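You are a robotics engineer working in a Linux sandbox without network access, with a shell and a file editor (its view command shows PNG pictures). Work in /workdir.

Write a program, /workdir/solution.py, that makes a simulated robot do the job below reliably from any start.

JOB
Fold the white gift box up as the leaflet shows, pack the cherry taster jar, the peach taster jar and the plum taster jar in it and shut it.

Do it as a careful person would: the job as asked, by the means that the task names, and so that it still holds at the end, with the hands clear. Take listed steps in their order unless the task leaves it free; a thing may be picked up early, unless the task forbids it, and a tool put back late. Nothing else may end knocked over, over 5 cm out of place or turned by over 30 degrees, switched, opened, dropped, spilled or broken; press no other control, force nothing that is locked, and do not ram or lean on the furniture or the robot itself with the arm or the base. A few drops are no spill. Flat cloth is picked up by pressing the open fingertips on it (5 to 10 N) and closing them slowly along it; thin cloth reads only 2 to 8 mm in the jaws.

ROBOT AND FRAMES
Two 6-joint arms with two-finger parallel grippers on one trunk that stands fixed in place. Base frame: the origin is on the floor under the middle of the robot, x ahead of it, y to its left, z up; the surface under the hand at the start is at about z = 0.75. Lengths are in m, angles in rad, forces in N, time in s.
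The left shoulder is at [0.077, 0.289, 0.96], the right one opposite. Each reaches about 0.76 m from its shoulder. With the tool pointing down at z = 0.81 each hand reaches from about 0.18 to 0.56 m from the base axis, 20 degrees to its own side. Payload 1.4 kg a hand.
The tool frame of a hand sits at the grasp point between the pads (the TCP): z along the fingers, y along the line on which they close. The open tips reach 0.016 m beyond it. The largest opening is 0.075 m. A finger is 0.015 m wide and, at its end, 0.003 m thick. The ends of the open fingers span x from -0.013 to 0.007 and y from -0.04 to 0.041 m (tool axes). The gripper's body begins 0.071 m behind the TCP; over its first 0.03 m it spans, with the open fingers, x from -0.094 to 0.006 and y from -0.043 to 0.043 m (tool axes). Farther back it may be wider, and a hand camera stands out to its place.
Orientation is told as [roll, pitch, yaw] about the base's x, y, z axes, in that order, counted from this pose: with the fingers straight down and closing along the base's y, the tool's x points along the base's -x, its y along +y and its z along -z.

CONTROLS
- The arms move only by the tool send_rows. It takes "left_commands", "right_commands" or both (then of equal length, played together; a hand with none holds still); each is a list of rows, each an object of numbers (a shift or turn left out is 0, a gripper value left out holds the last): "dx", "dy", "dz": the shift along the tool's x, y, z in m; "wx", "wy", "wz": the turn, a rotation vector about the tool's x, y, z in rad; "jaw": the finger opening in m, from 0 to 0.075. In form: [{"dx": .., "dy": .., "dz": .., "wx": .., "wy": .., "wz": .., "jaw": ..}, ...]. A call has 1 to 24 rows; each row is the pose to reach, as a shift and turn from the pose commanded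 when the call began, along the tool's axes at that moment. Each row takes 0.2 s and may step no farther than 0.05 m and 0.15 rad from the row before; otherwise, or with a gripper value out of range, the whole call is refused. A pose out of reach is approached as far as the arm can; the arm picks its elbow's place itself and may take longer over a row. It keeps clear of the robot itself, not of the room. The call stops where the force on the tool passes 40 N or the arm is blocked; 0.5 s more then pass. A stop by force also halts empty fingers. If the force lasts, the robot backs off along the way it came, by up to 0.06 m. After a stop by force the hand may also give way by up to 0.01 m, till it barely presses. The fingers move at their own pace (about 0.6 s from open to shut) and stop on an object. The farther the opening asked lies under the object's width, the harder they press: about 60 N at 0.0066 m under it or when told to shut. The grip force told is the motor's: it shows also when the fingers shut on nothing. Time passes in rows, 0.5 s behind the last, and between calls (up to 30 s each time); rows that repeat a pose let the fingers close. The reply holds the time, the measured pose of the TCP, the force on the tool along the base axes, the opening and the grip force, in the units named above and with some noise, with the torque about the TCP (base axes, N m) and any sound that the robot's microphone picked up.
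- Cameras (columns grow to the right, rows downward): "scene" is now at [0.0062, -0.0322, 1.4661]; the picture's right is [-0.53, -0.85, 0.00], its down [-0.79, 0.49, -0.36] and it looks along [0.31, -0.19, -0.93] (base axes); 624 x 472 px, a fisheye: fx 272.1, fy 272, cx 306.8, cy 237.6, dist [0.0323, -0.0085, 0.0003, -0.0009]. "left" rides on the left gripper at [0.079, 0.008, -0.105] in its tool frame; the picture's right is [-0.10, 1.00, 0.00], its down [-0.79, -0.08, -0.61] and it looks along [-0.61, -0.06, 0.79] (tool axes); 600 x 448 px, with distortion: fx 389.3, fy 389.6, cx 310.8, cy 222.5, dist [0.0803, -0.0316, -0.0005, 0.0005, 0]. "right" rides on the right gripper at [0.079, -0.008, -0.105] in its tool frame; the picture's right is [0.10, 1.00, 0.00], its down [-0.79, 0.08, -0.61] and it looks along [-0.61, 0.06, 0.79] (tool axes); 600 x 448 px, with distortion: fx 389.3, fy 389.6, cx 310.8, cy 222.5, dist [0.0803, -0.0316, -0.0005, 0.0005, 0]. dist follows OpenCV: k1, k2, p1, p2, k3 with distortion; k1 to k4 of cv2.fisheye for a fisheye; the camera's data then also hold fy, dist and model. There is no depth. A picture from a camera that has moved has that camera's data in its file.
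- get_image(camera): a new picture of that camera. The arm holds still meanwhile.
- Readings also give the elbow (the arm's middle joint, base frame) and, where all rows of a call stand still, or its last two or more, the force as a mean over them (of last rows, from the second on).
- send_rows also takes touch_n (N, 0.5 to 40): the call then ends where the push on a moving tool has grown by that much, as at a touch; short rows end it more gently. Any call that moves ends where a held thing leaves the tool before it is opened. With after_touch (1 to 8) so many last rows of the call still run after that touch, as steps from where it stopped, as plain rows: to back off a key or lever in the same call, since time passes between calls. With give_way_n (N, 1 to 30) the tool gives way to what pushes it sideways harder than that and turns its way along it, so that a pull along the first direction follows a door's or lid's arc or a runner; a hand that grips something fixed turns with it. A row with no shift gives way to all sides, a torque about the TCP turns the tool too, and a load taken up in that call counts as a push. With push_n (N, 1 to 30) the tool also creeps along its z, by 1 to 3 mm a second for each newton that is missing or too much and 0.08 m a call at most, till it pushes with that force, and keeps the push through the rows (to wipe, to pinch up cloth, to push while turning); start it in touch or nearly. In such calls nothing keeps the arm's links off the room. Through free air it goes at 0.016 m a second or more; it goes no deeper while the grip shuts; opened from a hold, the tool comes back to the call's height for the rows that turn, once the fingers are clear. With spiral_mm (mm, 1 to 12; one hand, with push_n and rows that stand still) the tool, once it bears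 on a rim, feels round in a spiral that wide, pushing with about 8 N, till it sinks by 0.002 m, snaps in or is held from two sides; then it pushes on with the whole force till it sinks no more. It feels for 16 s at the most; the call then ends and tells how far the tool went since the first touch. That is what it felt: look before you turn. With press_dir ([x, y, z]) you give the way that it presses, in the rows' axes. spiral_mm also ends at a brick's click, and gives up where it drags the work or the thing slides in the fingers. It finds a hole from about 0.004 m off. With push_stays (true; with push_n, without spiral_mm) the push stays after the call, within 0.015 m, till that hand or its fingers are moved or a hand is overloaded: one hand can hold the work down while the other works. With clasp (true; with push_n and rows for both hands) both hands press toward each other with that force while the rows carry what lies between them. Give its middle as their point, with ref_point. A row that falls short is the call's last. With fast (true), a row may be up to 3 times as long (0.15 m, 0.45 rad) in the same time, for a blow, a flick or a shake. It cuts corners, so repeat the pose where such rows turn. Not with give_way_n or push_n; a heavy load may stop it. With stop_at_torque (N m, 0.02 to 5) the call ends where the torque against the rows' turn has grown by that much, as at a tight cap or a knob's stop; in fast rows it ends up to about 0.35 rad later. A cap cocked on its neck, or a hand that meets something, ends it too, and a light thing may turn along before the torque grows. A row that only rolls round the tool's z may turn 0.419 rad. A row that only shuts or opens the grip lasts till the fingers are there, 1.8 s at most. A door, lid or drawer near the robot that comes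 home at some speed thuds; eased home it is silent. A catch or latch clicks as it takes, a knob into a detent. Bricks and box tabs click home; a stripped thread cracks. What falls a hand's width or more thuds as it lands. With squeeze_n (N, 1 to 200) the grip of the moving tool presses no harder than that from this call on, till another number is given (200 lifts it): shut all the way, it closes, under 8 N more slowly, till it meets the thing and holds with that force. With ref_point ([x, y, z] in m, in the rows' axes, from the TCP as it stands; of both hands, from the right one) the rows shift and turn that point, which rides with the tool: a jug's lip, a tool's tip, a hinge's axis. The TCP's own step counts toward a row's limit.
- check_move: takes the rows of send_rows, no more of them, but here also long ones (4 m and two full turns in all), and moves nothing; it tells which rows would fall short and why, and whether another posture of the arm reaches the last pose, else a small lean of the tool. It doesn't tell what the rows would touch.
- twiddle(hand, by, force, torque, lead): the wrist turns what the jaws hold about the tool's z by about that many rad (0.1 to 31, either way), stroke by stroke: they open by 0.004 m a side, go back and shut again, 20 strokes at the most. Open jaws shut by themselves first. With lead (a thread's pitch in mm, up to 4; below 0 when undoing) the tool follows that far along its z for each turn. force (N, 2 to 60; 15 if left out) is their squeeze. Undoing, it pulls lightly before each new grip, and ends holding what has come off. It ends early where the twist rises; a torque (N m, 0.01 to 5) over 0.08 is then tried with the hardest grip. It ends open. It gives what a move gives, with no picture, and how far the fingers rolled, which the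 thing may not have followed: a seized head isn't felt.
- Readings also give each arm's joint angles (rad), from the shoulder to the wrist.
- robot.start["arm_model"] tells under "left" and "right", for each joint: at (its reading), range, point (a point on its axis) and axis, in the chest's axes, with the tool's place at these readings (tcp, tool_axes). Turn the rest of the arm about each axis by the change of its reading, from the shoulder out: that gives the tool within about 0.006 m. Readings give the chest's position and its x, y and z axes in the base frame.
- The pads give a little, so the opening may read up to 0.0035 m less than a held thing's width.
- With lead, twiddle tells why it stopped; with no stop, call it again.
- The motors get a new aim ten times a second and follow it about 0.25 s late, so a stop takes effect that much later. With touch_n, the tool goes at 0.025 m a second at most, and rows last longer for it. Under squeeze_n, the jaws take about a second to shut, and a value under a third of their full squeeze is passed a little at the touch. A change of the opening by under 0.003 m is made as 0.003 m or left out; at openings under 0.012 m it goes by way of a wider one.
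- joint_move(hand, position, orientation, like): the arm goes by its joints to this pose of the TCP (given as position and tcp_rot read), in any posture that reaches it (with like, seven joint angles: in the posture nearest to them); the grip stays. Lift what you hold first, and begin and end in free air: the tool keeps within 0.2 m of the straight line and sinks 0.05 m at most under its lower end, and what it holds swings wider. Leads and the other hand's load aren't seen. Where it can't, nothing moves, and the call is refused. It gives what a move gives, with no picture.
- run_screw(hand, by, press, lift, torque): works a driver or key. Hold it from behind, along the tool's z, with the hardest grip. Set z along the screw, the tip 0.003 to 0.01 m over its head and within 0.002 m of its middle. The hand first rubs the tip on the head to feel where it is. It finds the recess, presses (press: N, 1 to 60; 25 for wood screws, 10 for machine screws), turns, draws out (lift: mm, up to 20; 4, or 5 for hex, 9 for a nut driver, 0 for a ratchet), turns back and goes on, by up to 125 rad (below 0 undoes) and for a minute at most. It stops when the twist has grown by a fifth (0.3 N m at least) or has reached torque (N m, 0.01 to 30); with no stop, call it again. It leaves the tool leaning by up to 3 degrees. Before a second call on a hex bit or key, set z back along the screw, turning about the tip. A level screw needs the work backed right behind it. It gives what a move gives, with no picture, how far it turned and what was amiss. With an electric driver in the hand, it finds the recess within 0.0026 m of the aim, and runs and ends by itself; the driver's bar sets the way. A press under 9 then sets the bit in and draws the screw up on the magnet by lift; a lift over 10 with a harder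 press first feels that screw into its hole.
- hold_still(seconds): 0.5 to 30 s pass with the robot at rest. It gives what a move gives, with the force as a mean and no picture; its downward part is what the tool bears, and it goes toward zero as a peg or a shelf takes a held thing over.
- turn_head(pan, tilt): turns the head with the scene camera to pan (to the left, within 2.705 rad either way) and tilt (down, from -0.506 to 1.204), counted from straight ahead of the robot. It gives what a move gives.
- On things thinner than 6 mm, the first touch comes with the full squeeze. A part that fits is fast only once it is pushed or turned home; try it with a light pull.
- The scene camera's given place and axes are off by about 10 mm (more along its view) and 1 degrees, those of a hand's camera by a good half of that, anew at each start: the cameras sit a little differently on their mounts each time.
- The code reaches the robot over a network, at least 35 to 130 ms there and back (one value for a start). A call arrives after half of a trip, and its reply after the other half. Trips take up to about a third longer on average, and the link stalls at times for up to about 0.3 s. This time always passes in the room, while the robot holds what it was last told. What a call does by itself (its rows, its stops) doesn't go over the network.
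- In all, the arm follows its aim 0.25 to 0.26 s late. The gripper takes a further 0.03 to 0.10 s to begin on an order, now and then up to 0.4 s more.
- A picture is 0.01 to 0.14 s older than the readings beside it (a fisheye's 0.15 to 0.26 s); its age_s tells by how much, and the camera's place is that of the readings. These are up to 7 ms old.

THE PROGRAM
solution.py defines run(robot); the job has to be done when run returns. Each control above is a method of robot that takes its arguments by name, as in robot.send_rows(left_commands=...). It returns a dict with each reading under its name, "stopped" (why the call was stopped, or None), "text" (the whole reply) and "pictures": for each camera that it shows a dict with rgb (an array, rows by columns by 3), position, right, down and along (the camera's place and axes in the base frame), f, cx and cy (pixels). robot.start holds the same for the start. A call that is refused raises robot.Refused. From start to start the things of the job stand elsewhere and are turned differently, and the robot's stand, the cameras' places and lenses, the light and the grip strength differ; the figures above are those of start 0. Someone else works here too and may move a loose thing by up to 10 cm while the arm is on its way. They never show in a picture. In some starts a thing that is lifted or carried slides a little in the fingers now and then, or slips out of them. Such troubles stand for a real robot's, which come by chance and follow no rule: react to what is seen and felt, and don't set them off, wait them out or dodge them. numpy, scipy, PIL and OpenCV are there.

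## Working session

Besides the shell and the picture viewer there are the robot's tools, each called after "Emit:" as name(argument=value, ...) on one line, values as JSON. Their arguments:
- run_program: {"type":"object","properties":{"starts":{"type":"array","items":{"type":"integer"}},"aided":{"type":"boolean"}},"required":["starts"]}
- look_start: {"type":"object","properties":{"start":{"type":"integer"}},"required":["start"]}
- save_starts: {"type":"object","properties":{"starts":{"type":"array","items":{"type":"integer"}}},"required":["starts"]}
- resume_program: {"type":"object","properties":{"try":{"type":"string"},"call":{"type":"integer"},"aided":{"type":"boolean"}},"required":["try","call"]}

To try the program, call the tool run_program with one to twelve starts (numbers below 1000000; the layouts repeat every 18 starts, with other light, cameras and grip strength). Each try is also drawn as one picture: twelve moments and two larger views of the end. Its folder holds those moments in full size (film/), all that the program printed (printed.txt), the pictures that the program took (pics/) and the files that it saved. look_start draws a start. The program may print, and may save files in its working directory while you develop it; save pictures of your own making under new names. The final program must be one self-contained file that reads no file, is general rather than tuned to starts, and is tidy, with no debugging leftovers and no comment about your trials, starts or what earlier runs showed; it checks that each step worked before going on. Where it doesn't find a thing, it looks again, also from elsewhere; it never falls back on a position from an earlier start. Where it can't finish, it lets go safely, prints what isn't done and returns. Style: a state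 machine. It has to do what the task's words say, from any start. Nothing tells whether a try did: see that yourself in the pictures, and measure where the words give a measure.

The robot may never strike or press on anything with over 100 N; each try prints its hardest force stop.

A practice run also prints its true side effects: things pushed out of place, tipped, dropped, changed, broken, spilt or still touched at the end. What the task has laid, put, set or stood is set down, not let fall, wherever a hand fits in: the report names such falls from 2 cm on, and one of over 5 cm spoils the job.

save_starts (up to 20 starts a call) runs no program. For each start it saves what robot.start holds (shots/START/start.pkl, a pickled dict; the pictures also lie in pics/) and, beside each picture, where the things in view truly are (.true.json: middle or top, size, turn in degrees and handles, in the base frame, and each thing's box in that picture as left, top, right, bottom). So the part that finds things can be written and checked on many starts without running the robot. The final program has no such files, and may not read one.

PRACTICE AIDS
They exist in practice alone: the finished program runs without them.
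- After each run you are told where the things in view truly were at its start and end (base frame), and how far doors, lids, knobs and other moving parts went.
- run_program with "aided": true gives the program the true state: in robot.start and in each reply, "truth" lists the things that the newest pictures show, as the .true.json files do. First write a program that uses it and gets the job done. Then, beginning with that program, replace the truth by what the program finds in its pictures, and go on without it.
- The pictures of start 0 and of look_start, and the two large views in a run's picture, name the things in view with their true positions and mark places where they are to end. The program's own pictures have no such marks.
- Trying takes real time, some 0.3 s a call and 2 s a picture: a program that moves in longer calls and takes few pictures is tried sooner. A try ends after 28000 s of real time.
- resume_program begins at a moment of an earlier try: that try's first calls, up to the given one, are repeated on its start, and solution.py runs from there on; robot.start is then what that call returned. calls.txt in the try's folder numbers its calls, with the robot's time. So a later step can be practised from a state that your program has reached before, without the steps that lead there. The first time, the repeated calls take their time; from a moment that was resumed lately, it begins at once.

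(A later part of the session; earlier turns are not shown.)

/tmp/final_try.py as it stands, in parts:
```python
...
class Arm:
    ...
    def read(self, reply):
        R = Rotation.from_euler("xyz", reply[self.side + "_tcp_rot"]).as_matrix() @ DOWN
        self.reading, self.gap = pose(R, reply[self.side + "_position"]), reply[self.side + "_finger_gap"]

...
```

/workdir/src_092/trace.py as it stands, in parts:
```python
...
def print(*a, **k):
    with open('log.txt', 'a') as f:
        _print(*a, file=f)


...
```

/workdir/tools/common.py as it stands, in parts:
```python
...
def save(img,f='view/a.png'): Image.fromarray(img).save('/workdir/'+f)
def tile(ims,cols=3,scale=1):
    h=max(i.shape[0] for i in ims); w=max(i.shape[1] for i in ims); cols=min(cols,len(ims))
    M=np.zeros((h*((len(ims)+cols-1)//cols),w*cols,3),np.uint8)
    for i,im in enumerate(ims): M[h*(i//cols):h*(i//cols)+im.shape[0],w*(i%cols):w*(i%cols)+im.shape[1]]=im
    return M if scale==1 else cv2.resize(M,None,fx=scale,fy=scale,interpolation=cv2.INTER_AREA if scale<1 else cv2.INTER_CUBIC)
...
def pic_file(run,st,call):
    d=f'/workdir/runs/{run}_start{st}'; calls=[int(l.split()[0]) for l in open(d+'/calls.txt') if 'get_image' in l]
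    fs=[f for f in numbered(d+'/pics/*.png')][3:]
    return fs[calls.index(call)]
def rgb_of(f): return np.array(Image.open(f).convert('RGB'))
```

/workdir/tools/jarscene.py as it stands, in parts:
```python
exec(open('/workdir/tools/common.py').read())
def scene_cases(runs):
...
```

```bash
cd /workdir; cat src/main.py
```

```text
# ---------------------------------------------------------------- the job, step by step

class Step:
    """A piece of folding: when it is due, how it is done, the angles that it should leave, and seats that suit both arms.

    Its seat has to suit the jobs ahead as well, and a step that latches a tab should end with a click.
    """

    def __init__(self, title, due, job, outcome, seats, tries=5, ahead=lambda box: [], latches=False):
        self.title, self.due, self.job, self.outcome, self.seats = title, due, job, outcome, seats
        self.tries, self.ahead, self.latches = tries, ahead, latches


def side_wall(side, angles):
    return dict(zip([(name, side) for name in ("outer", "top", "inner")], angles))


def latched(side):
    """The angles that a latched side wall holds."""
    return {**side_wall(side, (90, 86, 94)), ("front ear", side): 89.5, ("back ear", side): 89.5, "front": 90, "back": 90}


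def rolled(box, side):
    return box["outer", side] > 78 and box["top", side] + box["inner", side] > 155


def eared(box):
    return max(box[name, side] for name in ("front ear", "back ear") for side in (1, -1)) > 40


SIDES = {1: "right", -1: "left"}
PANS = 0.15, 0.15, 0.4, -0.1, 0.15
WORKSPACE = vec(0.43, -0.03, 0)
SLOTS = np.array([0, -44, 44]) * MM
# Where in their reach (x, y, yaw in degrees) the two arms have most room for each kind of work.
FRONT_SEATS = [(0.40, 0.11, 20), (0.39, 0.12, -150)]
BACK_SEATS = [(0.39, 0.05, 25), (0.40, 0.14, -155)]
EAR_SEATS = [(0.385, 0.11, -88)]
ROLL_SEATS = {1: [(0.37, 0.09, -74)], -1: [(0.40, -0.02, -86)]}
LID_SEATS = [(0.395, 0.0, -86), (0.39, 0.05, -122)]
JAR_SEATS = [(0.40, 0.03, -128), (0.40, 0.05, -55)]


def ear_step(wall, side):
    ear = (wall + " ear", side)
    return Step("fold the %s %s in" % (SIDES[side], ear[0]), lambda box: box[ear] < 76 and not rolled(box, side),
                lambda box: ear_job(box, wall, side), {ear: 88}, EAR_SEATS)


def tilt_step(side):
    return Step("raise the %s side wall" % SIDES[side], lambda box: box["outer", side] < 14,
                lambda box: tilt_job(box, side), {("outer", side): 21}, EAR_SEATS)


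def roll_step(side):
    return Step("roll the %s side wall over" % SIDES[side], lambda box: not rolled(box, side),
                lambda box: roll_job(box, side), latched(side), ROLL_SEATS[side], tries=8, latches=True)


def wing_step(side):
    return Step("fold the %s wing" % SIDES[side], lambda box: box["lid"] < 40 and box["wing", side] < 52,
                lambda box: wing_job(box, side), {("wing", side): 67}, LID_SEATS)


def crimp_step(side):
    return Step("crease the %s wing" % SIDES[side], lambda box: box["lid"] < 40 and box["wing", side] < 84,
                lambda box: crimp_wing_job(box, side), {("wing", side): 88}, LID_SEATS)


FOLDING = [
    Step("lift the floor off the table", lambda box: box["front"] < 14 and box["back"] < 5, pry_job, {"back": 8}, FRONT_SEATS,
         tries=7, ahead=lambda box: [raise_front_job(pried(box))]),
    Step("raise the front wall", lambda box: box["front"] < 14, raise_front_job, {"front": 25}, FRONT_SEATS, tries=6),
    Step("raise the back wall", lambda box: box["back"] < 35, raise_back_job, {"back": 48}, BACK_SEATS),
    Step("crease the front wall", lambda box: box["front"] < (60 if eared(box) else 80), crease_front_job,
         {"front": 95, ("front ear", 1): -40, ("front ear", -1): -40}, FRONT_SEATS),
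    Step("crease the back wall", lambda box: box["back"] < (55 if eared(box) else 76), crease_back_job,
         {"back": 85, ("back ear", 1): -7, ("back ear", -1): -7}, [(0.45, 0.11, -14), (0.49, 0.06, -155)]),
    *[ear_step(wall, side) for side in SIDES for wall in ("front", "back")],
    *map(tilt_step, SIDES), *map(roll_step, SIDES)]

SHUTTING = [
    *map(wing_step, SIDES),
    Step("fold the tuck", lambda box: box["lid"] < 40 and box["tuck"] < 28, tuck_job, {"tuck": 39}, LID_SEATS),
    Step("crease the tuck", lambda box: box["lid"] < 40 and box["tuck"] < 58, crimp_tuck_job, {"tuck": 70}, LID_SEATS),
    *map(crimp_step, SIDES),
    Step("shut the lid", lambda box: box["lid"] < 85, shut_job,
         {"lid": 90, "tuck": 89, ("wing", 1): 89, ("wing", -1): 89}, LID_SEATS)]


class State(Enum):
    SURVEY = auto()
    CALIBRATE = auto()
    INSPECT = auto()
    PLAN = auto()
    RESEAT = auto()
    FOLD = auto()
    SEEK_JAR = auto()
    PICK_JAR = auto()
    PLACE_JAR = auto()
    RECOVER = auto()
    FINISH = auto()
    END = auto()


class Packer(Cell):
    """The state machine: each state is a method that does one thing and names the next state."""

    def __init__(self, robot):
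        super().__init__(robot)
        self.calibrated = self.missing = False
        self.packed, self.clicked, self.counts = {}, set(), Counter()
        self.step = self.choice = self.pickup = None
        self.loose, self.others, self.goals = [], [], {}

    def run(self, state=State.SURVEY):
        while state is not State.END:
            state = self.advance(state)
        left = self.left()
        print("Not done: " + "; ".join(left) if left else "The box is folded, packed and shut.")

    def advance(self, state):
        """Carry out one state; trouble leads to recovery, and trouble that keeps coming to the finish."""
        try:
            return getattr(self, "on_" + state.name.lower())()
        except (Trouble, self.rig.robot.Refused) as trouble:
            print("%s: %s" % (state.name.lower(), trouble))
            if state is State.FINISH:
                return State.END
            return State.FINISH if self.worn_out(str(trouble), 6) or self.worn_out("troubles", 25) else State.RECOVER

    def due(self, steps):
        """Those of some steps that are still to do; a tab that wasn't heard to click is pressed a few more times."""
        unheard = lambda step: step.latches and step not in self.clicked and self.counts[step] < 4
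        untried = lambda step: step in SHUTTING and not self.counts[step]
        return [step for step in steps if step.due(self.box) or unheard(step) or untried(step)]

    def left(self):
        """What is still to do."""
        titles = lambda steps: [step.title for step in self.due(steps)]
        return titles(FOLDING) + ["pack the %s jar" % name for name in LIDS if name not in self.packed] + titles(SHUTTING)

    def worn_out(self, what, most):
        """Count one more attempt at something; tells whether that was one too many."""
        self.counts[what] += 1
        return self.counts[what] > most

    def disturbed(self, shapes):
        """Whether some pictures speak against the box's known place; after two alarms in a row the close looks are trusted."""
        if stays(shapes, self.box) or self.worn_out("alarms", 2):
            del self.counts["alarms"]
        return "alarms" in self.counts

    def on_survey(self):
        """Find the things on the table; if that keeps failing, the head looks from other pans."""
        self.rig.scene_error = np.zeros(6)
        if self.worn_out("surveys", len(PANS)):
            return State.FINISH
        self.rig.take(self.rig.robot.turn_head(pan=PANS[self.counts["surveys"] - 1], tilt=1.2))
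        self.box = Box(self.survey_table())
        return State.CALIBRATE

    def on_calibrate(self):
        """Calibrate on the flat blank, and find the other things again with the corrected scene camera."""
        self.calibrate()
        self.survey_table()
        self.calibrated = True
        return State.PLAN

    def spreads(self, box, wide):
        """How far each crease may be from what is expected of it."""
        spread = {p.name: 18 if wide else 8 if abs(box[p.name]) > 3 else 2.5 for p in PANELS[1:]}
        spread["lid"] = max(spread["lid"], 6 * (box["back"] > 30))
        for step in self.clicked:
            spread.update(dict.fromkeys(step.outcome, 1.5))
        spread.update(dict.fromkeys(self.loose, 55))
        return np.r_[1e-3, list(spread.values())] * DEG

    def overlook(self, expected, spread):
        """The box as the scene camera shows it, if need be with the arms out of the way; else as it is expected."""
        for anywhere in (False, True):
            if anywhere:
                self.park(*self.upper_first())
            result = locate(self.shapes([]), expected, spread, self.others, anywhere)
            if result.share > 0.45 and result.found.sum() > 25:
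                return result.box
        return expected

    def on_inspect(self):
        """Look at the box, from the head and then from new places with the hands, until the pictures agree on its state."""
        expected, lost = self.box.folded({name: angle for step in self.clicked for name, angle in step.outcome.items()}), True
        for attempt in range(6):
            spread = self.spreads(expected, attempt > 2 or self.counts[self.step] > 1)
            if lost:
                self.box = self.overlook(expected, spread)
            shapes = self.glance(self.loose, [self.box] + self.others[:1])
            result = locate(shapes, expected.at(self.box.T), spread, self.others + [self.box], attempt > 1)
            lost = result.share < 0.45
            if not lost:
                self.box = result.box
            if result.share > 0.6 - 0.03 * attempt and (attempt > 1 or all(map(result.shows, self.loose[:1]))):
                for shape in shapes:
                    shape.teach(self.box)
                self.loose, self.others = [], []
                return State.PLAN
        raise Trouble("the box can't be made out")

    def delivery(self):
        """A free place on the box's floor for the next jar, clear of wings and tuck, and how far aside of it to lower it."""
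        taken = np.array([foot[0] for foot in self.packed.values()] + [1.0])
        x = next((x for x in SLOTS if abs(taken - x).min() > 25 * MM), SLOTS[-1])
        neighbour = taken[abs(taken - x).argmin()]
        clearance = (50 + 3 * self.counts["drops", self.wanted]) * MM - abs(x - neighbour)
        return vec(x, -4 * MM, CARD), np.sign(x - neighbour) * np.clip(clearance, 0, 14 * MM)

    def way_to(self, motions, seats, picky, moves):
        """The best plan for some motions: where the box is or, if that is poor, on a better seat.

        The more moves the box has made for them, the better that seat has to be.
        """
        job = Job(self, *motions)
        here = job.best()
        if moves > 8 or here.good and not picky:
            return here
        far = job.best([(x, y, yaw * DEG) for x, y, yaw in seats], np.array([0.08, 0.1, 0.45]))
        if far.room < 0.3:
            far = cheapest(far, job.best([(0.4, 0.12, yaw) for yaw in (-2.4, -0.8, 0.8, 2.4)], np.array([0.14, 0.18, 0.9])))
        here = cheapest(here, job.brought_here(far))
        cheaper = far.cost + 3 < 0.7 * here.cost and far.room > min(here.room, 0.4)
        roomier = far.good and not here.good and far.room > here.room + 0.12 + 0.06 * moves
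        return far if roomier or cheaper and (picky or not here.good) else here

    def on_plan(self):
        """Find the next piece of work and a way to do it, where the box is or on a better seat.

        The last two tries at a step are made on another seat.
        """
        self.wanted, self.step = None, next(iter(self.due(FOLDING + SHUTTING)), None)
        if self.step not in FOLDING and len(self.packed) < len(LIDS):
            self.wanted = next(name for name in LIDS if name not in self.packed)
            title, seats, picky = "pack the %s jar" % self.wanted, JAR_SEATS, False
            if self.missing:
                return State.SEEK_JAR
            if any(arm.laden for arm in self.arms):
                jobs, state = [[Ferry(self.box, None, *self.delivery(), (self.pickup.x[0],) * 2)]], State.PLACE_JAR
            else:
                jobs, state = [[Ferry(self.box, self.jars[self.wanted], *self.delivery())]], State.PICK_JAR
        elif self.step:
            title, seats, picky, state = self.step.title, self.step.seats, self.counts[self.step] > 1, State.FOLD
            if self.counts[self.step] == self.step.tries - 2 and not self.worn_out(("changes", title), 1):
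                self.barred, self.goals = [self.box.seat()], {}
            look_ahead = self.counts["moves", title] < 5 and not self.counts[self.step]
            jobs = (self.step.ahead(self.box) if look_ahead else []) + [self.step.job(self.box)]
        else:
            return State.FINISH
        for motions in jobs:
            self.choice = self.way_to(motions, self.goals.get(title, seats), picky, self.counts["moves", title])
            if apart(self.choice.seat, self.box.seat()) > MM:
                self.goals[title] = [place_of(self.choice.seat) / [1, 1, DEG]]
                self.counts["moves", title] += 1
                return State.RESEAT
        self.barred = []
        if self.choice.room < 0:
            self.goals, self.counts["moves", title] = {}, 0
            raise Trouble("no way to " + title)
        return state

    def on_reseat(self):
        """Move the box toward the seat that the next piece of work needs; a seat that it can't reach is barred."""
        self.wanted = None
        choice = self.plan_move(self.choice.seat)
        if choice is None:
            self.barred, self.goals = self.barred + [self.choice.seat], {}
            return State.PLAN
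        if not self.disturbed(self.shapes([self.approach(choice)])):
            self.perform(choice)
        return State.INSPECT

    def on_fold(self):
        """Play the planned step, unless the box has been moved meanwhile."""
        step, before, clicks = self.step, self.box, self.rig.clicks
        if self.disturbed(self.shapes([self.approach(self.choice)])):
            return State.INSPECT
        if self.worn_out(step, step.tries):
            return State.FINISH
        self.clicked.discard(step)
        self.loose, self.others = list(step.outcome), [before] + part_way(before, step.outcome)
        try:
            self.perform(self.choice)
        finally:
            self.box = before.folded(step.outcome)
            if step.latches and self.rig.clicks > clicks:
                self.clicked.add(step)
                self.loose, self.others = [], []
        return State.INSPECT

    def see_jar(self, sight, around, span, least=FAINT):
        """Whether a picture shows the wanted jar near a place; then its foot is noted."""
        score, foot = find_jar(sight, self.wanted, self.level_at(around), span)
        if score > least:
            self.jars[self.wanted] = find_jar(sight, self.wanted, self.level_at(foot), 0.04)[1]
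        return score > least

    def in_box(self):
        """Count the wanted jar as packed if it was last seen standing in the box."""
        foot = apply(inv(self.box.seat()), self.jars[self.wanted])
        if (abs(foot[:2]) < [0.075, 0.04]).all():
            self.packed[self.wanted] = foot
            del self.jars[self.wanted]
        return self.wanted in self.packed

    def on_seek_jar(self):
        """Look for the wanted jar all over the table and then from close by; at first only a clear sight of it will do."""
        if self.worn_out(("searches", self.wanted), 6):
            return State.FINISH
        self.missing = True
        self.park(*self.upper_first())
        last, sight = self.jars[self.wanted], self.rig.sight()
        if not self.see_jar(sight, last, 0.14):
            self.see_jar(sight, WORKSPACE, 0.36)
        box, tray_ends = self.box.T[:3, 3], apply(self.tray.seat, np.outer([0.07, -0.07], EY))
        least = max(FAINT, 0.4 - 0.05 * self.counts["searches", self.wanted])
        for place in (self.jars[self.wanted], box, last, *tray_ends, (last + box) / 2):
            arm = self.arms[int(place[1] < 0.1)]
            q = self.clear_postures(arm, place + 0.02 * RANDOM.normal(size=(4000, 3)), (0.25, 0.33))
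            if len(q):
                self.travel(arm, min(q, key=lambda q: (arm.tool_at(q) @ arm.mount)[2, 2]), keep_other=False)
                if self.see_jar(self.rig.sight(arm), place, 0.14, least):
                    self.missing = False
                    self.in_box()
                    return State.INSPECT
        return State.SEEK_JAR

    def on_pick_jar(self):
        """Look at the jar from just above it, take it and check the grip."""
        choice, planned = self.choice, self.jars[self.wanted]
        arm = self.approach(choice)
        if not self.see_jar(self.rig.sight(arm), planned, 0.06):
            return State.SEEK_JAR
        if self.worn_out(("picks", self.wanted), 8):
            return State.FINISH
        if norm(self.jars[self.wanted] - planned) > 15 * MM:
            return State.PLAN
        self.pickup = Choice(Job(self, Ferry(self.box, self.jars[self.wanted], None)), choice.arms, choice.x, choice.cost)
        self.perform(self.pickup)
        arm.laden = holds_jar(arm)
        return State.PLAN if arm.laden else State.SEEK_JAR

    def on_place_jar(self):
        """Check the grip and the box's place, stand the jar in the box and look whether it is there."""
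        arm, slot = self.approach(self.choice), apply(self.box.seat(), self.delivery()[0])
        arm.laden = holds_jar(arm)
        if not arm.laden:
            return State.SEEK_JAR
        if self.disturbed(self.shapes([arm])):
            return State.INSPECT
        self.counts["drops", self.wanted] += 1
        self.perform(self.choice)
        arm.laden, self.jars[self.wanted] = False, slot
        return State.PLAN if self.see_jar(self.rig.sight(arm), slot, 0.05) and self.in_box() else State.SEEK_JAR

    def on_recover(self):
        """Get the hands out of whatever went wrong, and look again."""
        for arm in self.upper_first():
            arm.laden = arm.laden and holds_jar(arm)
            try:
                self.park(arm)
            except Trouble:
                self.back_out(arm, arm.jaw)
        return State.INSPECT if self.calibrated else State.SURVEY

    def on_finish(self):
        """Put back a jar that is still held, and take the hands away."""
        for arm in self.arms:
            if arm.laden:
                keys = Job(self, Ferry(self.box, self.jars[self.wanted], None)).keys(np.r_[self.pickup.x[:-3], 0, 0, 0])[0][::-1]
                q = arm.solve(on_table(0, 0, 0) @ np.array([key.T for key in keys]))[0]
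                self.travel(arm, q[0], keep_other=False)
                for goal, key in zip(q[1:], keys[1:]):
                    self.rig.move(arm, goal, key.jaw, speed=0.05, rest=4)
                arm.laden = False
        self.park(*self.upper_first())
        return State.END


def holds_jar(arm):
    return 33 * MM < arm.gap < 48 * MM


def part_way(box, outcome):
    """States in which a step may leave a side flap that it didn't get home."""
    sides = [name[1] for name in outcome if name[0] == "inner"]
    curls = [(0, 0), (15, 15), (28, 38), (41, 63), (60, 70), (95, 65)]
    return [box.folded(side_wall(side, (outer, *curl))) for side in sides for outer in range(10, 91, 10) for curl in curls]


def run(robot):
    Packer(robot).run()
```

```bash
cd /workdir; cat src/cell.py; cat src/find.py
```

```text
# ---------------------------------------------------------------- the robot at its table

class Cell:
    """The robot at its table, and what it knows of the things there."""

    def __init__(self, robot):
        self.rig = Rig(robot)
        self.arms = self.rig.arms
        self.box = Box(on_table(0, 0, 0))
        self.table = self.tray = self.leaflet = self.wanted = None
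        self.jars, self.barred, self.palettes = {}, [], {arm: Palette() for arm in self.arms + [None]}

    @property
    def waiting_jars(self):
        feet = [foot for name, foot in self.jars.items() if name != self.wanted]
        return [Slab(*foot[:2], 0, 0, 0, foot[2] - TABLE + JAR_HEIGHT, JAR_RADIUS) for foot in feet]

    @property
    def things(self):
        """What the hands and the box must keep clear of."""
        return [thing for thing in (self.tray, self.leaflet) if thing] + self.waiting_jars

    def inside_table(self, pts):
        """How far inside the table's near and right edges points lie."""
        return rotate(inv(self.table), pts - self.table[:3, 3])[..., :2].min(-1)

    def bare(self, pts):
        """Which points at the table's level are sure to be on the table and before the leaflet."""
        before_leaflet = apply(self.leaflet.back, pts)[:, 0] < -self.leaflet.half[0] - 0.01
        return (self.inside_table(pts) > 0.01) & before_leaflet & (norm(pts[:, :2]) < 0.9)

    def seat_room(self, seats, passing=False):
        """The room that the box would have on some seats, from other things and from the table's edge.

        A flat blank may pass under the beam that bears the arms.
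        """
        rim = self.box.local().rim()
        pts, body = apply(seats, rim), [TRUNK] if passing and rim[:, 2].max() < UNDER_BEAM else [BEAM, TRUNK]
        clear, inside_edge = gap_among(pts, body + self.things), self.inside_table(pts[..., :4, :])
        return np.concatenate([clear / (15 * MM), inside_edge / (20 * MM)], -1)

    def seat_lack(self, seats):
        """What speaks against seats for the box: their distance, their lack of room, and that no way led to one like them."""
        away = lambda seat: np.c_[seats[:, :2, 3] - seat[:2, 3], 0.22 * (seats[:, :2, 0] - seat[:2, 0])]
        far, barred = away(self.box.seat()) / 0.15, [7 - norm(away(seat)) / (10 * MM) for seat in self.barred]
        return np.column_stack([far, -far, lack(self.seat_room(seats)), *barred])

    def path_to(self, goal):
        """Places, close behind one another, that lead the box to a seat and round what lies between."""
        start = place_of(self.box.seat())
        way = np.r_[goal[:2, 3] - start[:2], wrap(heading(goal) - start[2])]
        detours = vec(*np.mgrid[-10:11, -10:11] * 15 * MM, 0).reshape(-1, 3)
        places = start + np.linspace(0, 1, 25)[:, None, None] * way + detours
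        bends, totals = (norm(detours[:, None] - detours) / (10 * MM)) ** 2, [1e9 * norm(detours)]
        for options in places[1:]:
            cost = 3 * cost_of(lack(self.seat_room(on_table(*options.T), passing=True))) + (norm(detours) / (30 * MM)) ** 2
            totals.append((totals[-1] + bends).min(1) + cost)
        chosen = [norm(detours).argmin()]
        for total in totals[-2::-1]:
            chosen.insert(0, (total + bends[chosen[0]]).argmin())
        return places[np.arange(len(places)), chosen]

    def plan_move(self, goal):
        """A plan that takes the box to a seat, or as far toward it as the hands can at once; or None."""
        seat, path = self.box.seat(), self.path_to(goal)
        spin = abs(path[-1, 2] - path[0, 2])
        for share in np.array([1, 0.5, 0.25]) / max(1, spin / (1.0 if self.box["back"] < 35 else 2.2)):
            stops = path[np.linspace(0, share * (len(path) - 1), 4 + int(share * spin)).round().astype(int)]
            passed = stops[:-1] + np.linspace(0, 1, 8)[:, None, None] * np.diff(stops, axis=0)
            gaps = gap_among(apply(on_table(*passed.reshape(-1, 3).T), self.box.local().rim()), self.waiting_jars).min(1)
            if gaps.min() > min(8 * MM, gaps[0] - 2 * MM):
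                for motions in move_jobs(self.box, list(inv(seat) @ on_table(*stops.T))):
                    choice = Job(self, *motions).best()
                    if choice.room > (0.15 if self.barred else 0.4):
                        return choice

    # Moving

    def travel(self, arm, goal, jaw=None, keep_other=True):
        """Bring an arm to joint angles through free air."""
        jaw, arm.trim = arm.jaw if jaw is None else jaw, np.zeros(6)
        for _ in range(3):
            self.rig.settle(arm)
            if abs(arm.aims[:6] + arm.bend(goal) - goal).max() < 1e-3 and arm.jaw == jaw:
                return
            way = route(arm, goal, jaw, self.rig.other(arm), self.box, self.things)
            if way is None and not keep_other:
                self.park(self.rig.other(arm))
                return self.travel(arm, goal, jaw)
            if way is None:
                raise Trouble("no free way for the %s arm" % arm.side)
            self.rig.move(arm, way, [arm.jaw, jaw, jaw])
            if abs(arm.q - goal).max() < 0.04:
                return
            arm.astray = True
        raise Trouble("the %s arm is held up" % arm.side)

    def upper_first(self):
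        return sorted(self.arms, key=lambda arm: -arm.tool[2, 3])

    def park(self, *arms):
        for arm in arms:
            side = np.sign(arm.chain.point[0, 1])
            self.travel(arm, arm.solve(pose(turn(side * 0.6 * EZ) @ DOWN, [0.25, side * 0.43, TABLE + 0.24]))[0])

    def back_out(self, arm, jaw):
        """Let go where the hand is, and draw it back along its fingers as far as the arm reaches."""
        q, leeway = arm.solve(backed(arm.tool, np.linspace(0, 70 * MM, 8)))
        jaw, arm.trim = 0 if arm.laden else max(jaw, arm.gap), np.zeros(6)
        self.rig.move(arm, arm.q, jaw, rest=3)
        self.rig.move(arm, q[:max(1, int(np.cumprod(leeway > 0).sum()))], jaw, speed=0.08)

    def joints(self, choice):
        return [arm.solve(self.box.seat() @ np.array([key.T for key in keys]))[0] for arm, keys in zip(choice.arms, choice.keys)]

    def approach(self, choice):
        """Bring the hand that begins a plan to its first key; gives its arm."""
        joints, (first, second) = self.joints(choice), choice.arms
        if len(joints) == 1 or room_between(both_balls(first, joints[0], WIDE), standing(second)).min() < 1.5:
            self.park(second)
        hand = min(moments(choice.keys)[0])
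        self.travel(choice.arms[hand], joints[hand][0], choice.keys[hand][0].jaw, keep_other=False)
        return choice.arms[hand]

    def perform(self, choice):
        """Play a plan's keys; after a stop the hands let go and back out."""
        seat, joints, begun = self.box.seat(), self.joints(choice), []

        def manner(moment):
            hand, i = min(moment.items())
            pace = choice.keys[hand][i].pace
            return list(moment), pace, i == 0, i * bool(pace["rest"])

        try:
            for (hands, pace, arriving, _), group in groupby(moments(choice.keys), manner):
                group, motions = list(group), {}
                for hand in hands:
                    arm, steps = choice.arms[hand], [moment[hand] for moment in group]
                    keys = [choice.keys[hand][i] for i in steps]
                    if arriving:
                        self.travel(arm, joints[hand][0], keys[0].jaw)
                        begun.append(hand)
                    else:
                        motions[arm] = joints[hand][steps], [key.jaw for key in keys], np.array([key.load(seat) for key in keys])
                if motions and not self.rig.move_together(motions, **pace) and self.rig.reply["stopped"]:
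                    raise Trouble("a move was stopped: %s" % self.rig.reply["stopped"])
                if keys[-1].box:
                    self.box = keys[-1].box.at(seat @ keys[-1].box.T)
        except Trouble:
            for hand in sorted(begun, reverse=True):
                self.back_out(choice.arms[hand], choice.keys[hand][-1].jaw)
            raise

    # Looking

    def clear_postures(self, arm, targets, distance):
        """Postures in free air from which a hand's camera points at one of some targets."""
        q = viewpoints(arm, targets, distance, len(targets))
        side = np.sign(arm.chain.point[0, 1]) * (balls(arm, q, arm.jaw)[:, :OUTER, 1] - targets[:, 1].mean())
        q = q[np.argsort(side.min(1) < -0.05, kind="stable")[:max(30, min(200, (side.min(1) > -0.05).sum()))]]
        q = q[free_room(arm, q, arm.jaw, self.rig.other(arm), self.box, self.things).min(1) > 4]
        return q[np.argsort(norm((q - arm.q) * JOINT_WEIGHTS) + RANDOM.random(len(q)))]

    def viewpoint(self, arm, names, states):
        """A posture from which a hand's camera shows much of the box in some states, and of some panels above all; or None."""
        targets = self.box.spot("floor", 0, 15, 30) + 0.02 * RANDOM.normal(size=(4000, 3))
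        q = self.clear_postures(arm, targets, (0.28, 0.38))[:40]
        fingers = Sight(arm.lens, arm.tool @ arm.mount, np.c_[balls(arm, arm.q, arm.gap), RADII])
        weights = np.array([3 if p.name in names else 0.5 for p in PANELS])

        def edges(box, q):
            panels = edge_rows(box.at(self.box.T), fingers, arm.tool_at(q) @ arm.mount)[0]
            return np.bincount(panels, minlength=len(PANELS))

        return max(q, key=lambda q: sum(weights @ np.sqrt(edges(box, q)) for box in states), default=None)

    def shapes(self, arms):
        """Pictures from some hands and from the head, ready for finding the box."""
        return [Shape(self.rig.sight(arm), self.bare, self.palettes[arm]) for arm in arms + [None]]

    def glance(self, names, states):
        """Bring the free hands to where they see the box well, and take pictures."""
        looking = []
        for arm in self.upper_first():
            goal = None if arm.laden else self.viewpoint(arm, names, states)
            if goal is None:
                self.park(arm)
            else:
                self.travel(arm, goal, keep_other=bool(looking))
                looking.append(arm)
        return self.shapes(looking)

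    def level_at(self, p):
        """The point under p on the table, on the tray or on the box's floor."""
        within = lambda seat, half: (abs(apply(inv(seat), p)[:2]) < half).all()
        height = 4 * MM * within(self.tray.seat, self.tray.half) or CARD * within(self.box.seat(), [0.09, 0.05])
        return np.r_[p[:2], TABLE + height]

    def survey_table(self):
        """Find the blank, the tray, the table's edges, the leaflet and the jars with the scene camera; gives the blank's seat.

        A jar that doesn't show will be looked for from close by, on the tray first.
        """
        def sure(what, least, share, seat):
            if share < least:
                raise Trouble("the %s isn't in view" % what)
            return seat

        self.park(*self.arms[::-1])
        sight = self.rig.sight()
        blank, tray = sure("blank", 0.5, *find_blank(sight)), sure("tray", 0.5, *find_tray(sight))
        self.table = sure("table", 0.3, *find_table(sight, blank, tray))
        foot = sure("leaflet", 0.5, *find_leaflet(sight, self.table))
        self.tray = Slab(*tray[:2, 3], heading(tray), *TRAY[:2], TRAY[2])
        self.leaflet = Slab(*apply(foot, [LEAFLET[1] / 2, 0, 0])[:2], heading(foot), *LEAFLET[[1, 0, 2]], lean=0.42)
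        middle = self.level_at(tray[:3, 3])
        for name in LIDS:
            score, foot = find_jar(sight, name, middle, 0.16)
            self.jars[name] = foot if score > FAINT else middle
        return blank

    def calibrate(self):
        """Learn the arms' and cameras' errors from pictures of the flat blank."""
        survey = Survey(self.arms, self.box)
        for arm in self.arms:
            arm.error = Arm.USUAL.copy()
            target = apply(self.box.T, RANDOM.uniform([-0.1, -0.03, 0], [0.1, 0.12, 0], (5000, 3)))
            q = viewpoints(arm, target, (0.24, 0.33), len(target))
            q = q[free_room(arm, q, WIDE, self.rig.other(arm), self.box, self.things).min(1) > 4]
            if len(q) < 14:
                raise Trouble("the %s camera can't be brought over the blank" % arm.side)
            chosen = [q[norm(q - np.median(q, 0)).argmin()]]
            while len(chosen) < 14:
                chosen.append(q[norm((q[:, None] - chosen) * JOINT_WEIGHTS).min(1).argmax()])
            for goal in chosen:
                self.travel(arm, goal, WIDE)
                sight = self.rig.sight(arm)
                if survey.add(arm, sight):
                    Shape(sight, self.bare, self.palettes[arm]).teach(survey.box)
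                    if len(survey.shots[arm]) in (1, 3):
                        survey.solve()
                if len(survey.shots[arm]) == 9:
                    break
            if len(survey.shots[arm]) < 5:
                raise Trouble("the %s camera doesn't find the blank" % arm.side)
            survey.solve()
            survey.add_fingertips(arm)
            self.park(arm)
        survey.solve()
        sight = self.rig.sight()
        if apart(find_blank(sight)[1], self.box.T) > 15 * MM:
            raise Trouble("the blank was moved while it was measured")
        self.box = survey.box
        result = fit(self.box, [sight], np.zeros(6), np.zeros(len(PANELS)), [np.repeat([0.02, 0.015], 3)], (12, 8, 4, 3, 2))
        self.rig.scene_error, sight.T = difference(result.cameras[0], sight.view.T), result.cameras[0]
        Shape(sight, self.bare, self.palettes[None]).teach(self.box)


# ---------------------------------------------------------------- finding things from above

def path_samples(corners, step=5 * MM):
    """Points along an anticlockwise path, and its outward normals."""
    points, normals = [], []
    for a, b in zip(np.array(corners[:-1], float), np.array(corners[1:], float)):
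        t = np.arange(step / 2, norm(b - a), step) / norm(b - a)
        points += list(a + t[:, None] * (b - a))
        normals += [unit([b[1] - a[1], a[0] - b[0]])] * len(t)
    return np.array(points), np.array(normals)


def blank_outline():
    beside = np.c_[EDGE_POINT + 4 * MM * EDGE_NORMAL].T
    free = np.min([p.beyond(beside) for p in PANELS], 0) > 0
    return EDGE_POINT[free], EDGE_NORMAL[free]


TRAY = np.array([120, 260, 11]) * MM
LEAFLET = np.array([420, 200, 270]) * MM
BLANK_OUTLINE = blank_outline()
TRAY_OUTLINE = path_samples(TRAY[:2] / 2 * [(-1, -1), (1, -1), (1, 1), (-1, 1), (-1, -1)])
LEAFLET_FOOT = path_samples([(0.08, 0.23), (0, 0.21), (0, -0.21), (0.08, -0.23)])
TABLE_CORNER = path_samples([(0, 0.9), (0, 0), (0.55, 0)], 10 * MM)


class Plan:
    """A picture laid out on a level, as if seen from straight above."""
    STEP = 4 * MM
    XS, YS = np.arange(0.05, 1.0, STEP), np.arange(-0.7, 0.8, STEP)

    def __init__(self, sight, height):
        self.grid = vec(self.XS[:, None], self.YS, TABLE + height)
        self.red, self.green, self.blue = np.log(np.moveaxis(sight.view.sample(self.grid, T=sight.T), -1, 0) + np.float32(8))
        self.clear = sight.view.sample(self.grid, 1 - sight.hidden, sight.T)

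    def match(self, feature, contrast, outline, yaws, blur=1.0, allowed=lambda yaw: True):
        """The best place of an outline within which a feature is higher than outside, and the share that fits."""
        smooth = cv2.GaussianBlur(feature, (0, 0), blur)
        slope = np.array(np.gradient(smooth)) * 2.5 * blur
        slope *= self.clear / np.maximum(np.hypot(*slope), contrast)
        size = 2 * int(norm(outline[0]).max() / self.STEP) + 5
        best = -1, None
        for yaw in yaws:
            points, normals = (v @ turn(yaw * EZ)[:2, :2].T for v in outline)
            kernels = np.zeros((size, size, 2), np.float32)
            np.add.at(kernels, tuple((points / self.STEP + size // 2).round().astype(int).T), -normals / len(points))
            score = sum(cv2.filter2D(slope[i], -1, kernels[..., i], borderType=cv2.BORDER_CONSTANT) for i in (0, 1))
            score *= allowed(yaw)
            i, j = np.unravel_index(score.argmax(), score.shape)
            if score[i, j] > best[0]:
                best = score[i, j], on_table(self.XS[i], self.YS[j], yaw)
        return best


def find_blank(sight):
    plan = Plan(sight, CARD)
    return plan.match(plan.blue, 0.15, BLANK_OUTLINE, np.arange(-180, 180, 2.5) * DEG, 1.3)


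def find_tray(sight):
    plan = Plan(sight, TRAY[2])
    return plan.match(plan.red - plan.green, 0.25, TRAY_OUTLINE, np.arange(-90, 90, 2.5) * DEG)


def find_table(sight, *seats):
    """The near right corner of the table that some seats are on; the table lies along its x and y."""
    plan = Plan(sight, 0)
    plan.clear[plan.XS < 0.215] *= 0.3
    offsets = np.array([seat[:3, 3] - plan.grid for seat in seats])
    holds = lambda yaw: ((offsets @ turn(yaw * EZ))[..., :2] > 0.06).all((0, -1))
    return plan.match(plan.red - plan.blue, 0.25, TABLE_CORNER, np.arange(-60, 60, 1.5) * DEG, 2, holds)


def find_leaflet(sight, table):
    """The middle of the foot of the leaflet, which stands at the back of the table and leans along its x."""
    plan = Plan(sight, 0)
    at_back = (abs(apply(inv(table), plan.grid)[..., :2] - [0.5, 0.6]) < [0.2, 0.3]).all(-1)
    yaws = heading(table) + np.arange(-30, 31, 1.5) * DEG
    return plan.match(plan.green - plan.red / 2, 0.1, LEAFLET_FOOT, yaws, 1.3, lambda yaw: at_back)


JAR_RADIUS, JAR_HEIGHT = 21 * MM, 38 * MM
# How much darker than its white label each jar's lid is, in the logarithms of red, green and blue.
LIDS = {"cherry": (0.38, 1.22, 1.16), "peach": (-0.03, 0.35, 0.92), "plum": (0.76, 1.12, 0.68)}
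FAINT = 0.15  # the least share of that which counts as a sight of the jar


def find_jar(sight, name, around, span):
    """How clearly the standing jar with this lid shows within a span of a place on its level, and where its foot is."""
    step = max(MM, span / 130)
    axis = np.arange(-span, span, step)
    grid = around + vec(axis[:, None], axis, JAR_HEIGHT)
    colour = np.log(sight.view.sample(grid, T=sight.T) + np.float32(8))
    reach = int(JAR_RADIUS / step)
    clear = cv2.erode(sight.view.sample(grid, 1 - sight.hidden, sight.T), np.ones((reach, reach)), borderValue=0) > 0.5
    patch = vec(*np.ogrid[-reach:reach + 1, -reach:reach + 1]) * step / MM
    mean = lambda mask: cv2.filter2D(colour, -1, mask / np.float32(mask.sum()))
    tints = {kind: unit(tint).astype(np.float32) for kind, tint in dict(LIDS, grey=(1, 1, 1)).items()}
    scores = dict.fromkeys(tints, np.float32(0))
    for yaw in np.arange(0, 180, 15) * DEG:
        along, across = np.moveaxis(patch @ turn(yaw * EZ)[:2, :2], -1, 0)
        label, lid = mean((abs(along) < 14.5) & (abs(across) < 6)), norm(patch) < 19
        darker = np.array([label - mean(lid & (s * across > 7) & (t * along > 0)) for s in (1, -1) for t in (1, -1)])
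        for kind, tint in tints.items():
            depth = darker @ tint
            off_tint = norm(darker - depth[..., None] * tint)
            scores[kind] = np.maximum(scores[kind], (depth - 2.5 * off_tint).mean(0) - 1.5 * depth.std(0))
    claims = dict(scores, plum=1.4 * scores["plum"])  # the dark plum lid also passes fairly well for grey or cherry
    rival = cv2.dilate(np.max([claims[kind] for kind in tints if kind != name], 0), np.ones((reach, reach)))
    score = scores[name] * clear * (claims[name] > rival) / norm(LIDS[name])
    i, j = np.unravel_index(score.argmax(), score.shape)
    return score[i, j], grid[i, j] - JAR_HEIGHT * EZ
```

```bash
cd /workdir; W=170 python3 tools/log.py 092 173 525 570 | cut -c1-220; grep -n "class Ferry" -A60 src/motions.py; cat tools/common.py
```

```text
563 L.87 F=86 B=86 rfe=-38 rbe=-9 lfe=-38 lbe=-9 (.427 .167 y4) E13,-5 rbe-9
563 P fold right front ear in: l 29 .79 cpu 7 -> (.38 .16 -63)
319:class Ferry(Motion):
320-    """The fingers take a standing jar from its sides and stand it on the box's floor; either half may be left out.
321-
322-    The jar is lowered a little aside of its place, clear of its neighbour, and then moved up to it. It may have slid down
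323-    in the fingers, so the hand's place isn't checked on the last stretch, where the floor may stop it.
324-    """
325-    HOLD_AT, SLIDE, PAD = 27 * MM, 18 * MM, vec(-3, 0, 3) * MM
326-
327-    def __init__(self, box, source, target, aside=0, lean=(0, 0.6)):
328-        self.box, self.source, self.target = box.flat().folded({"lid": min(box["lid"], -5)}), source, target
329-        self.laden, self.aside = source is None, aside
330-        self.bounds = [lean, ROLL, (-0.15, 0.15), (0, 0.14), (-1, 1)]
331-
332-    def keys(self, lean, first, last, tip, flip):
333-        def grasp(foot, roll, tip=0):
334-            R = turn(vec(tip, 0, 0)) @ turn(vec(0, 0, roll))
335-            return placed(R @ tool_turn(lean, 0, 0), foot + rotate(R, self.HOLD_AT * EZ), self.PAD)
336-
337-        keys, held = [], 2 * JAR_RADIUS
338-        holding = lambda T, *force, **pace: Key(WORK, T, 0, self.box, *force, gap=held, **pace)
339-        if self.source is not None:
340-            T = grasp(self.source, first)
341-            keys += [Key(WORK, raised(T, 50 * MM), WIDE, self.box), Key(WORK, T, WIDE, self.box, speed=0.08, rest=1, exact=True),
342-                     holding(T, rest=6, squeeze_n=40), holding(raised(T, 50 * MM), speed=0.08)]
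343-            for key in keys:
344-                key.fixed = True
345-        if self.target is not None:
346-            T = grasp(self.target, last + np.pi * (flip < 0), tip)
347-            beside = shifted(T, self.aside * EX)
348-            keys += [holding(raised(beside, 86 * MM)), holding(raised(beside, 58 * MM), speed=0.08, rest=1, exact=True),
349-                     holding(raised(beside, self.SLIDE), speed=0.04, rest=1, exact=True),
350-                     holding(raised(T, self.SLIDE), speed=0.03, rest=1, exact=True),
351-                     holding(T, -3.5 * EZ, speed=0.025, rest=2), Key(WORK, T, held + 10 * MM, self.box, speed=0.03, rest=3),
352-                     Key(WORK, raised(T, 70 * MM), held + 10 * MM, self.box, speed=0.08)]
353-        return keys
354-
355-    def flaws(self, lean, first, last, tip, flip):
356-        return [2 * lean, 8 * last, 10 * tip]
357-
358-
359-class Crimp(Motion):
360-    """One finger pushes a half-folded flap of the lid over, the other passes behind the lid, and the two squeeze the crease."""
361-    # The lid's lean and the flap's angle; the finger's lever; the spare opening; the push.
362-    TUCK_WAY = [(13, 72, 39, 33, 4), (17, 98, 39, 18, 4.5), (17, 118, 37, 0, 5)]
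363-    WING_WAY = [(7, 88, 27, 25, 3.5), (7, 108, 26, 10, 5), (7, 125, 26, 0, 5), (7, 143, 27, -1, 3)]
364-
365-    def __init__(self, box, flap, most=None):
366-        self.box, self.flap = box.flat(), flap
367-        self.panel, self.side = PANELS[INDEX[flap]], flap != "tuck" and flap[1]
368-        self.way = (self.WING_WAY + [(7, most, 28, -1.5, 1.5)] if self.side else self.TUCK_WAY)[int(box[flap] > 75):]
369-        self.push = vec(-0.85 * self.side, 0.15, -0.25) if self.side else -EZ
370-        place, lean = ((160, 178), sorted((-0.5 * self.side, -1.5 * self.side))) if self.side else ((-45, 45), (-0.7, 0.7))
371-        self.bounds = [place, lean, (-0.4, 0.4), (-0.3, 0.3), (-1, 1)]
372-
373-    def keys(self, place, lean_x, lean_y, roll, flip):
374-        R = tool_turn(lean_x, lean_y, roll) @ turn(vec(0, 0, np.pi * (flip < 0)))
375-
376-        def at(box, lever, jaw, gap):
377-            along = np.multiply.outer(place, abs(self.panel.axis))
378-            x, y, _ = np.moveaxis(self.panel.pivot / MM + lever * self.panel.out + along, -1, 0)
379-            return placed(R, box.spot(self.flap, x, y, -gap), vec(0, -np.sign(flip) * jaw / 2, TIP[2]))
import sys,pickle,json,glob,os
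for _f in ('kin','cam','geo','track','look','find','plan','rig','step','motions','jobs','cal','cell','main','dbg'): exec(open(f'/workdir/src/{_f}.py').read())
np.set_printoptions(precision=3,suppress=True,linewidth=200)
def start(s): return pickle.load(open(f'/workdir/shots/{s}/start.pkl','rb'))
from PIL import Image
def loadpic(f):
    d=json.load(open(f.replace('.png','.json'))); d['rgb']=np.array(Image.open(f).convert('RGB')); return View(d)
def save(img,f='view/a.png'): Image.fromarray(img).save('/workdir/'+f)
def tile(ims,cols=3,scale=1):
    h=max(i.shape[0] for i in ims); w=max(i.shape[1] for i in ims); cols=min(cols,len(ims))
    M=np.zeros((h*((len(ims)+cols-1)//cols),w*cols,3),np.uint8)
    for i,im in enumerate(ims): M[h*(i//cols):h*(i//cols)+im.shape[0],w*(i%cols):w*(i%cols)+im.shape[1]]=im
    return M if scale==1 else cv2.resize(M,None,fx=scale,fy=scale,interpolation=cv2.INTER_AREA if scale<1 else cv2.INTER_CUBIC)
def overlay(v,box,T,im=None,col=(0,255,0),text=''):
    im=v.rgb.copy() if im is None else im
    k,X=visible_edges(box,v,T)[:2]
    if len(k):
        for p in v.project(X,T): cv2.circle(im,(int(round(p[0]*4)),int(round(p[1]*4))),4,col,-1,cv2.LINE_AA,2)
    cv2.putText(im,text,(3,14),0,0.5,(255,255,0),1)
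    return im
exec(open('/workdir/tools/fake.py').read())
def cell_from(f,cls=None):
    d=pickle.load(open(f,'rb')); fk=Fake(0)
    for k,v in zip(('left','right'),d['arms']): fk.T[k]=v[3]; fk.gap[k]=v[4]
    return restore(fk,d,cls)
def load_sight(d,T,hidden):
    v=View.__new__(View); v.__dict__.update(d); s=Sight(v,T,np.zeros((0,4))); s.hidden=hidden.astype(np.float32); return s
def load_look(f):
    d=pickle.load(open(f,'rb')); sights=[]
    for v,T,h in d['sights']:
        v=dict(v,rgb=cv2.imdecode(v['rgb'],1)); sights.append(load_sight(v,T,np.frombuffer(zlib.decompress(h),bool).reshape(v['rgb'].shape[:2])))
    run=os.path.dirname(f); n=int(re.findall(r'\d+',os.path.basename(f))[0])
    cps=sorted(glob.glob(run+'/cp*.pkl'),key=lambda g:abs(int(re.findall(r'\d+',os.path.basename(g))[0])-n))
    d['cell']=cell_from(cps[0]); d['sights']=sights; d['expected']=Box(*d['expected']); TRUE.clear(); TRUE.update(d['true']); d['truth']=true_box()
    return d
def numbered(pat): return sorted(glob.glob(pat),key=lambda g:(os.path.dirname(g),int(re.findall(r'\d+',os.path.basename(g))[0])))
def pic_file(run,st,call):
    d=f'/workdir/runs/{run}_start{st}'; calls=[int(l.split()[0]) for l in open(d+'/calls.txt') if 'get_image' in l]
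    fs=[f for f in numbered(d+'/pics/*.png')][3:]
    return fs[calls.index(call)]
def rgb_of(f): return np.array(Image.open(f).convert('RGB'))
```

```bash
cd /workdir; sed -n 535,566p runs/092_start173/calls.txt | cut -c1-200; cat tools/log.py | head -30; grep -n "thud" -B12 -A14 runs/092_start173/printed.txt | cut -c1-240 | head -80
```

```text
535 1242.1 s get_image
536 1242.2 s get_image
537 1242.3 s get_image
538 1248.5 s send_rows
539 1253.0 s send_rows
540 1253.1 s get_image
541 1254.8 s send_rows
542 1256.4 s send_rows
543 1257.4 s send_rows
544 1260.8 s send_rows
545 1262.2 s send_rows
546 1266.3 s send_rows
547 1267.1 s send_rows
548 1267.9 s joint_move
549 1270.9 s send_rows
550 1275.3 s send_rows
551 1275.3 s get_image
552 1284.8 s send_rows
553 1284.8 s get_image
554 1291.3 s send_rows
555 1291.4 s get_image
556 1295.6 s send_rows
557 1295.7 s get_image
558 1300.5 s send_rows
559 1300.6 s get_image
560 1305.5 s send_rows
561 1305.6 s get_image
562 1310.6 s send_rows
563 1310.7 s get_image
564 1316.7 s send_rows
565 1319.5 s send_rows
566 1319.6 s get_image
#!/usr/bin/env python3
# log.py RUN START [from to] [-v]: compact log
import sys,re,glob,os
a=[x for x in sys.argv[1:] if x[0]!='-']; v='-v' in sys.argv
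d=glob.glob('/workdir/runs/%s_start%s'%(a[0],a[1]))[0]
f=d+'/log.txt' if os.path.exists(d+'/log.txt') else d+'/printed.txt'
lo,hi=(int(a[2]),int(a[3])) if len(a)>2 else (0,1e9)
t=0; last={}
for l in open(f):
    l=l.rstrip(); m=re.match(r'(\d+) ',l)
    if m: t=int(m[1])
    if not lo<=t<=hi: continue
    if not v and ('   . ' in l or re.match(r'\d+ (--|do) ',l)): continue
    if not v and ' look1 ' in l[:12] and float(l.split()[2][2:])>0.45: continue
    if ' look' in l[:12] and ' box(' in l:
        head,rest=l.split(' box(',1); w=head.split(); cur=dict(x.split('=') for x in w[3:] if '=' in x)
        ch=' '.join('%s=%s'%(k,x) for k,x in cur.items() if abs(int(x)-int(last.get(k,0)))>4); last=cur
        p=rest.split(')')[0].split(); e=rest.split('ERR')[1].split() if 'ERR' in rest else []
        bad=[x for x in e[3:-2] if abs(int(re.search(r'[+-]\d+',x)[0]))>6]
        l='%s L%s %s (%s %s %s) E%s %s'%(w[0],w[2][3:],ch,p[0][1:],p[1],p[3],','.join(e[:2]),' '.join(bad))
    l=l.replace('plan ','P ').replace(' the ',' ').replace('cost ','').replace('room ','').replace('0.','.')
    print(l[:int(os.environ.get('W',170))])
```

```bash
cd /workdir; cat > /tmp/v.py <<'E'
exec(open('/workdir/tools/common.py').read())
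d='/workdir/runs/092_start173'
calls=[(int(l.split()[0]),l.strip()) for l in open(d+'/calls.txt') if 'get_image' in l]
sel=[c for c in calls if 534<=c[0]<=570]
for c in sel: print(c)
ims=[]
for c,l in sel[:9]:
    im=rgb_of(pic_file('092',173,c)).copy(); cv2.putText(im,str(c),(3,20),0,0.7,(255,255,0),2); ims.append(im)
save(tile(ims,3,0.9))
E
python3 /tmp/v.py
```

```text
(535, '535 1242.1 s get_image')
(536, '536 1242.2 s get_image')
(537, '537 1242.3 s get_image')
(540, '540 1253.1 s get_image')
(551, '551 1275.3 s get_image')
(553, '553 1284.8 s get_image')
(555, '555 1291.4 s get_image')
(557, '557 1295.7 s get_image')
(559, '559 1300.6 s get_image')
(561, '561 1305.6 s get_image')
(563, '563 1310.7 s get_image')
(566, '566 1319.6 s get_image')
(568, '568 1328.7 s get_image')
(570, '570 1335.0 s get_image')
```

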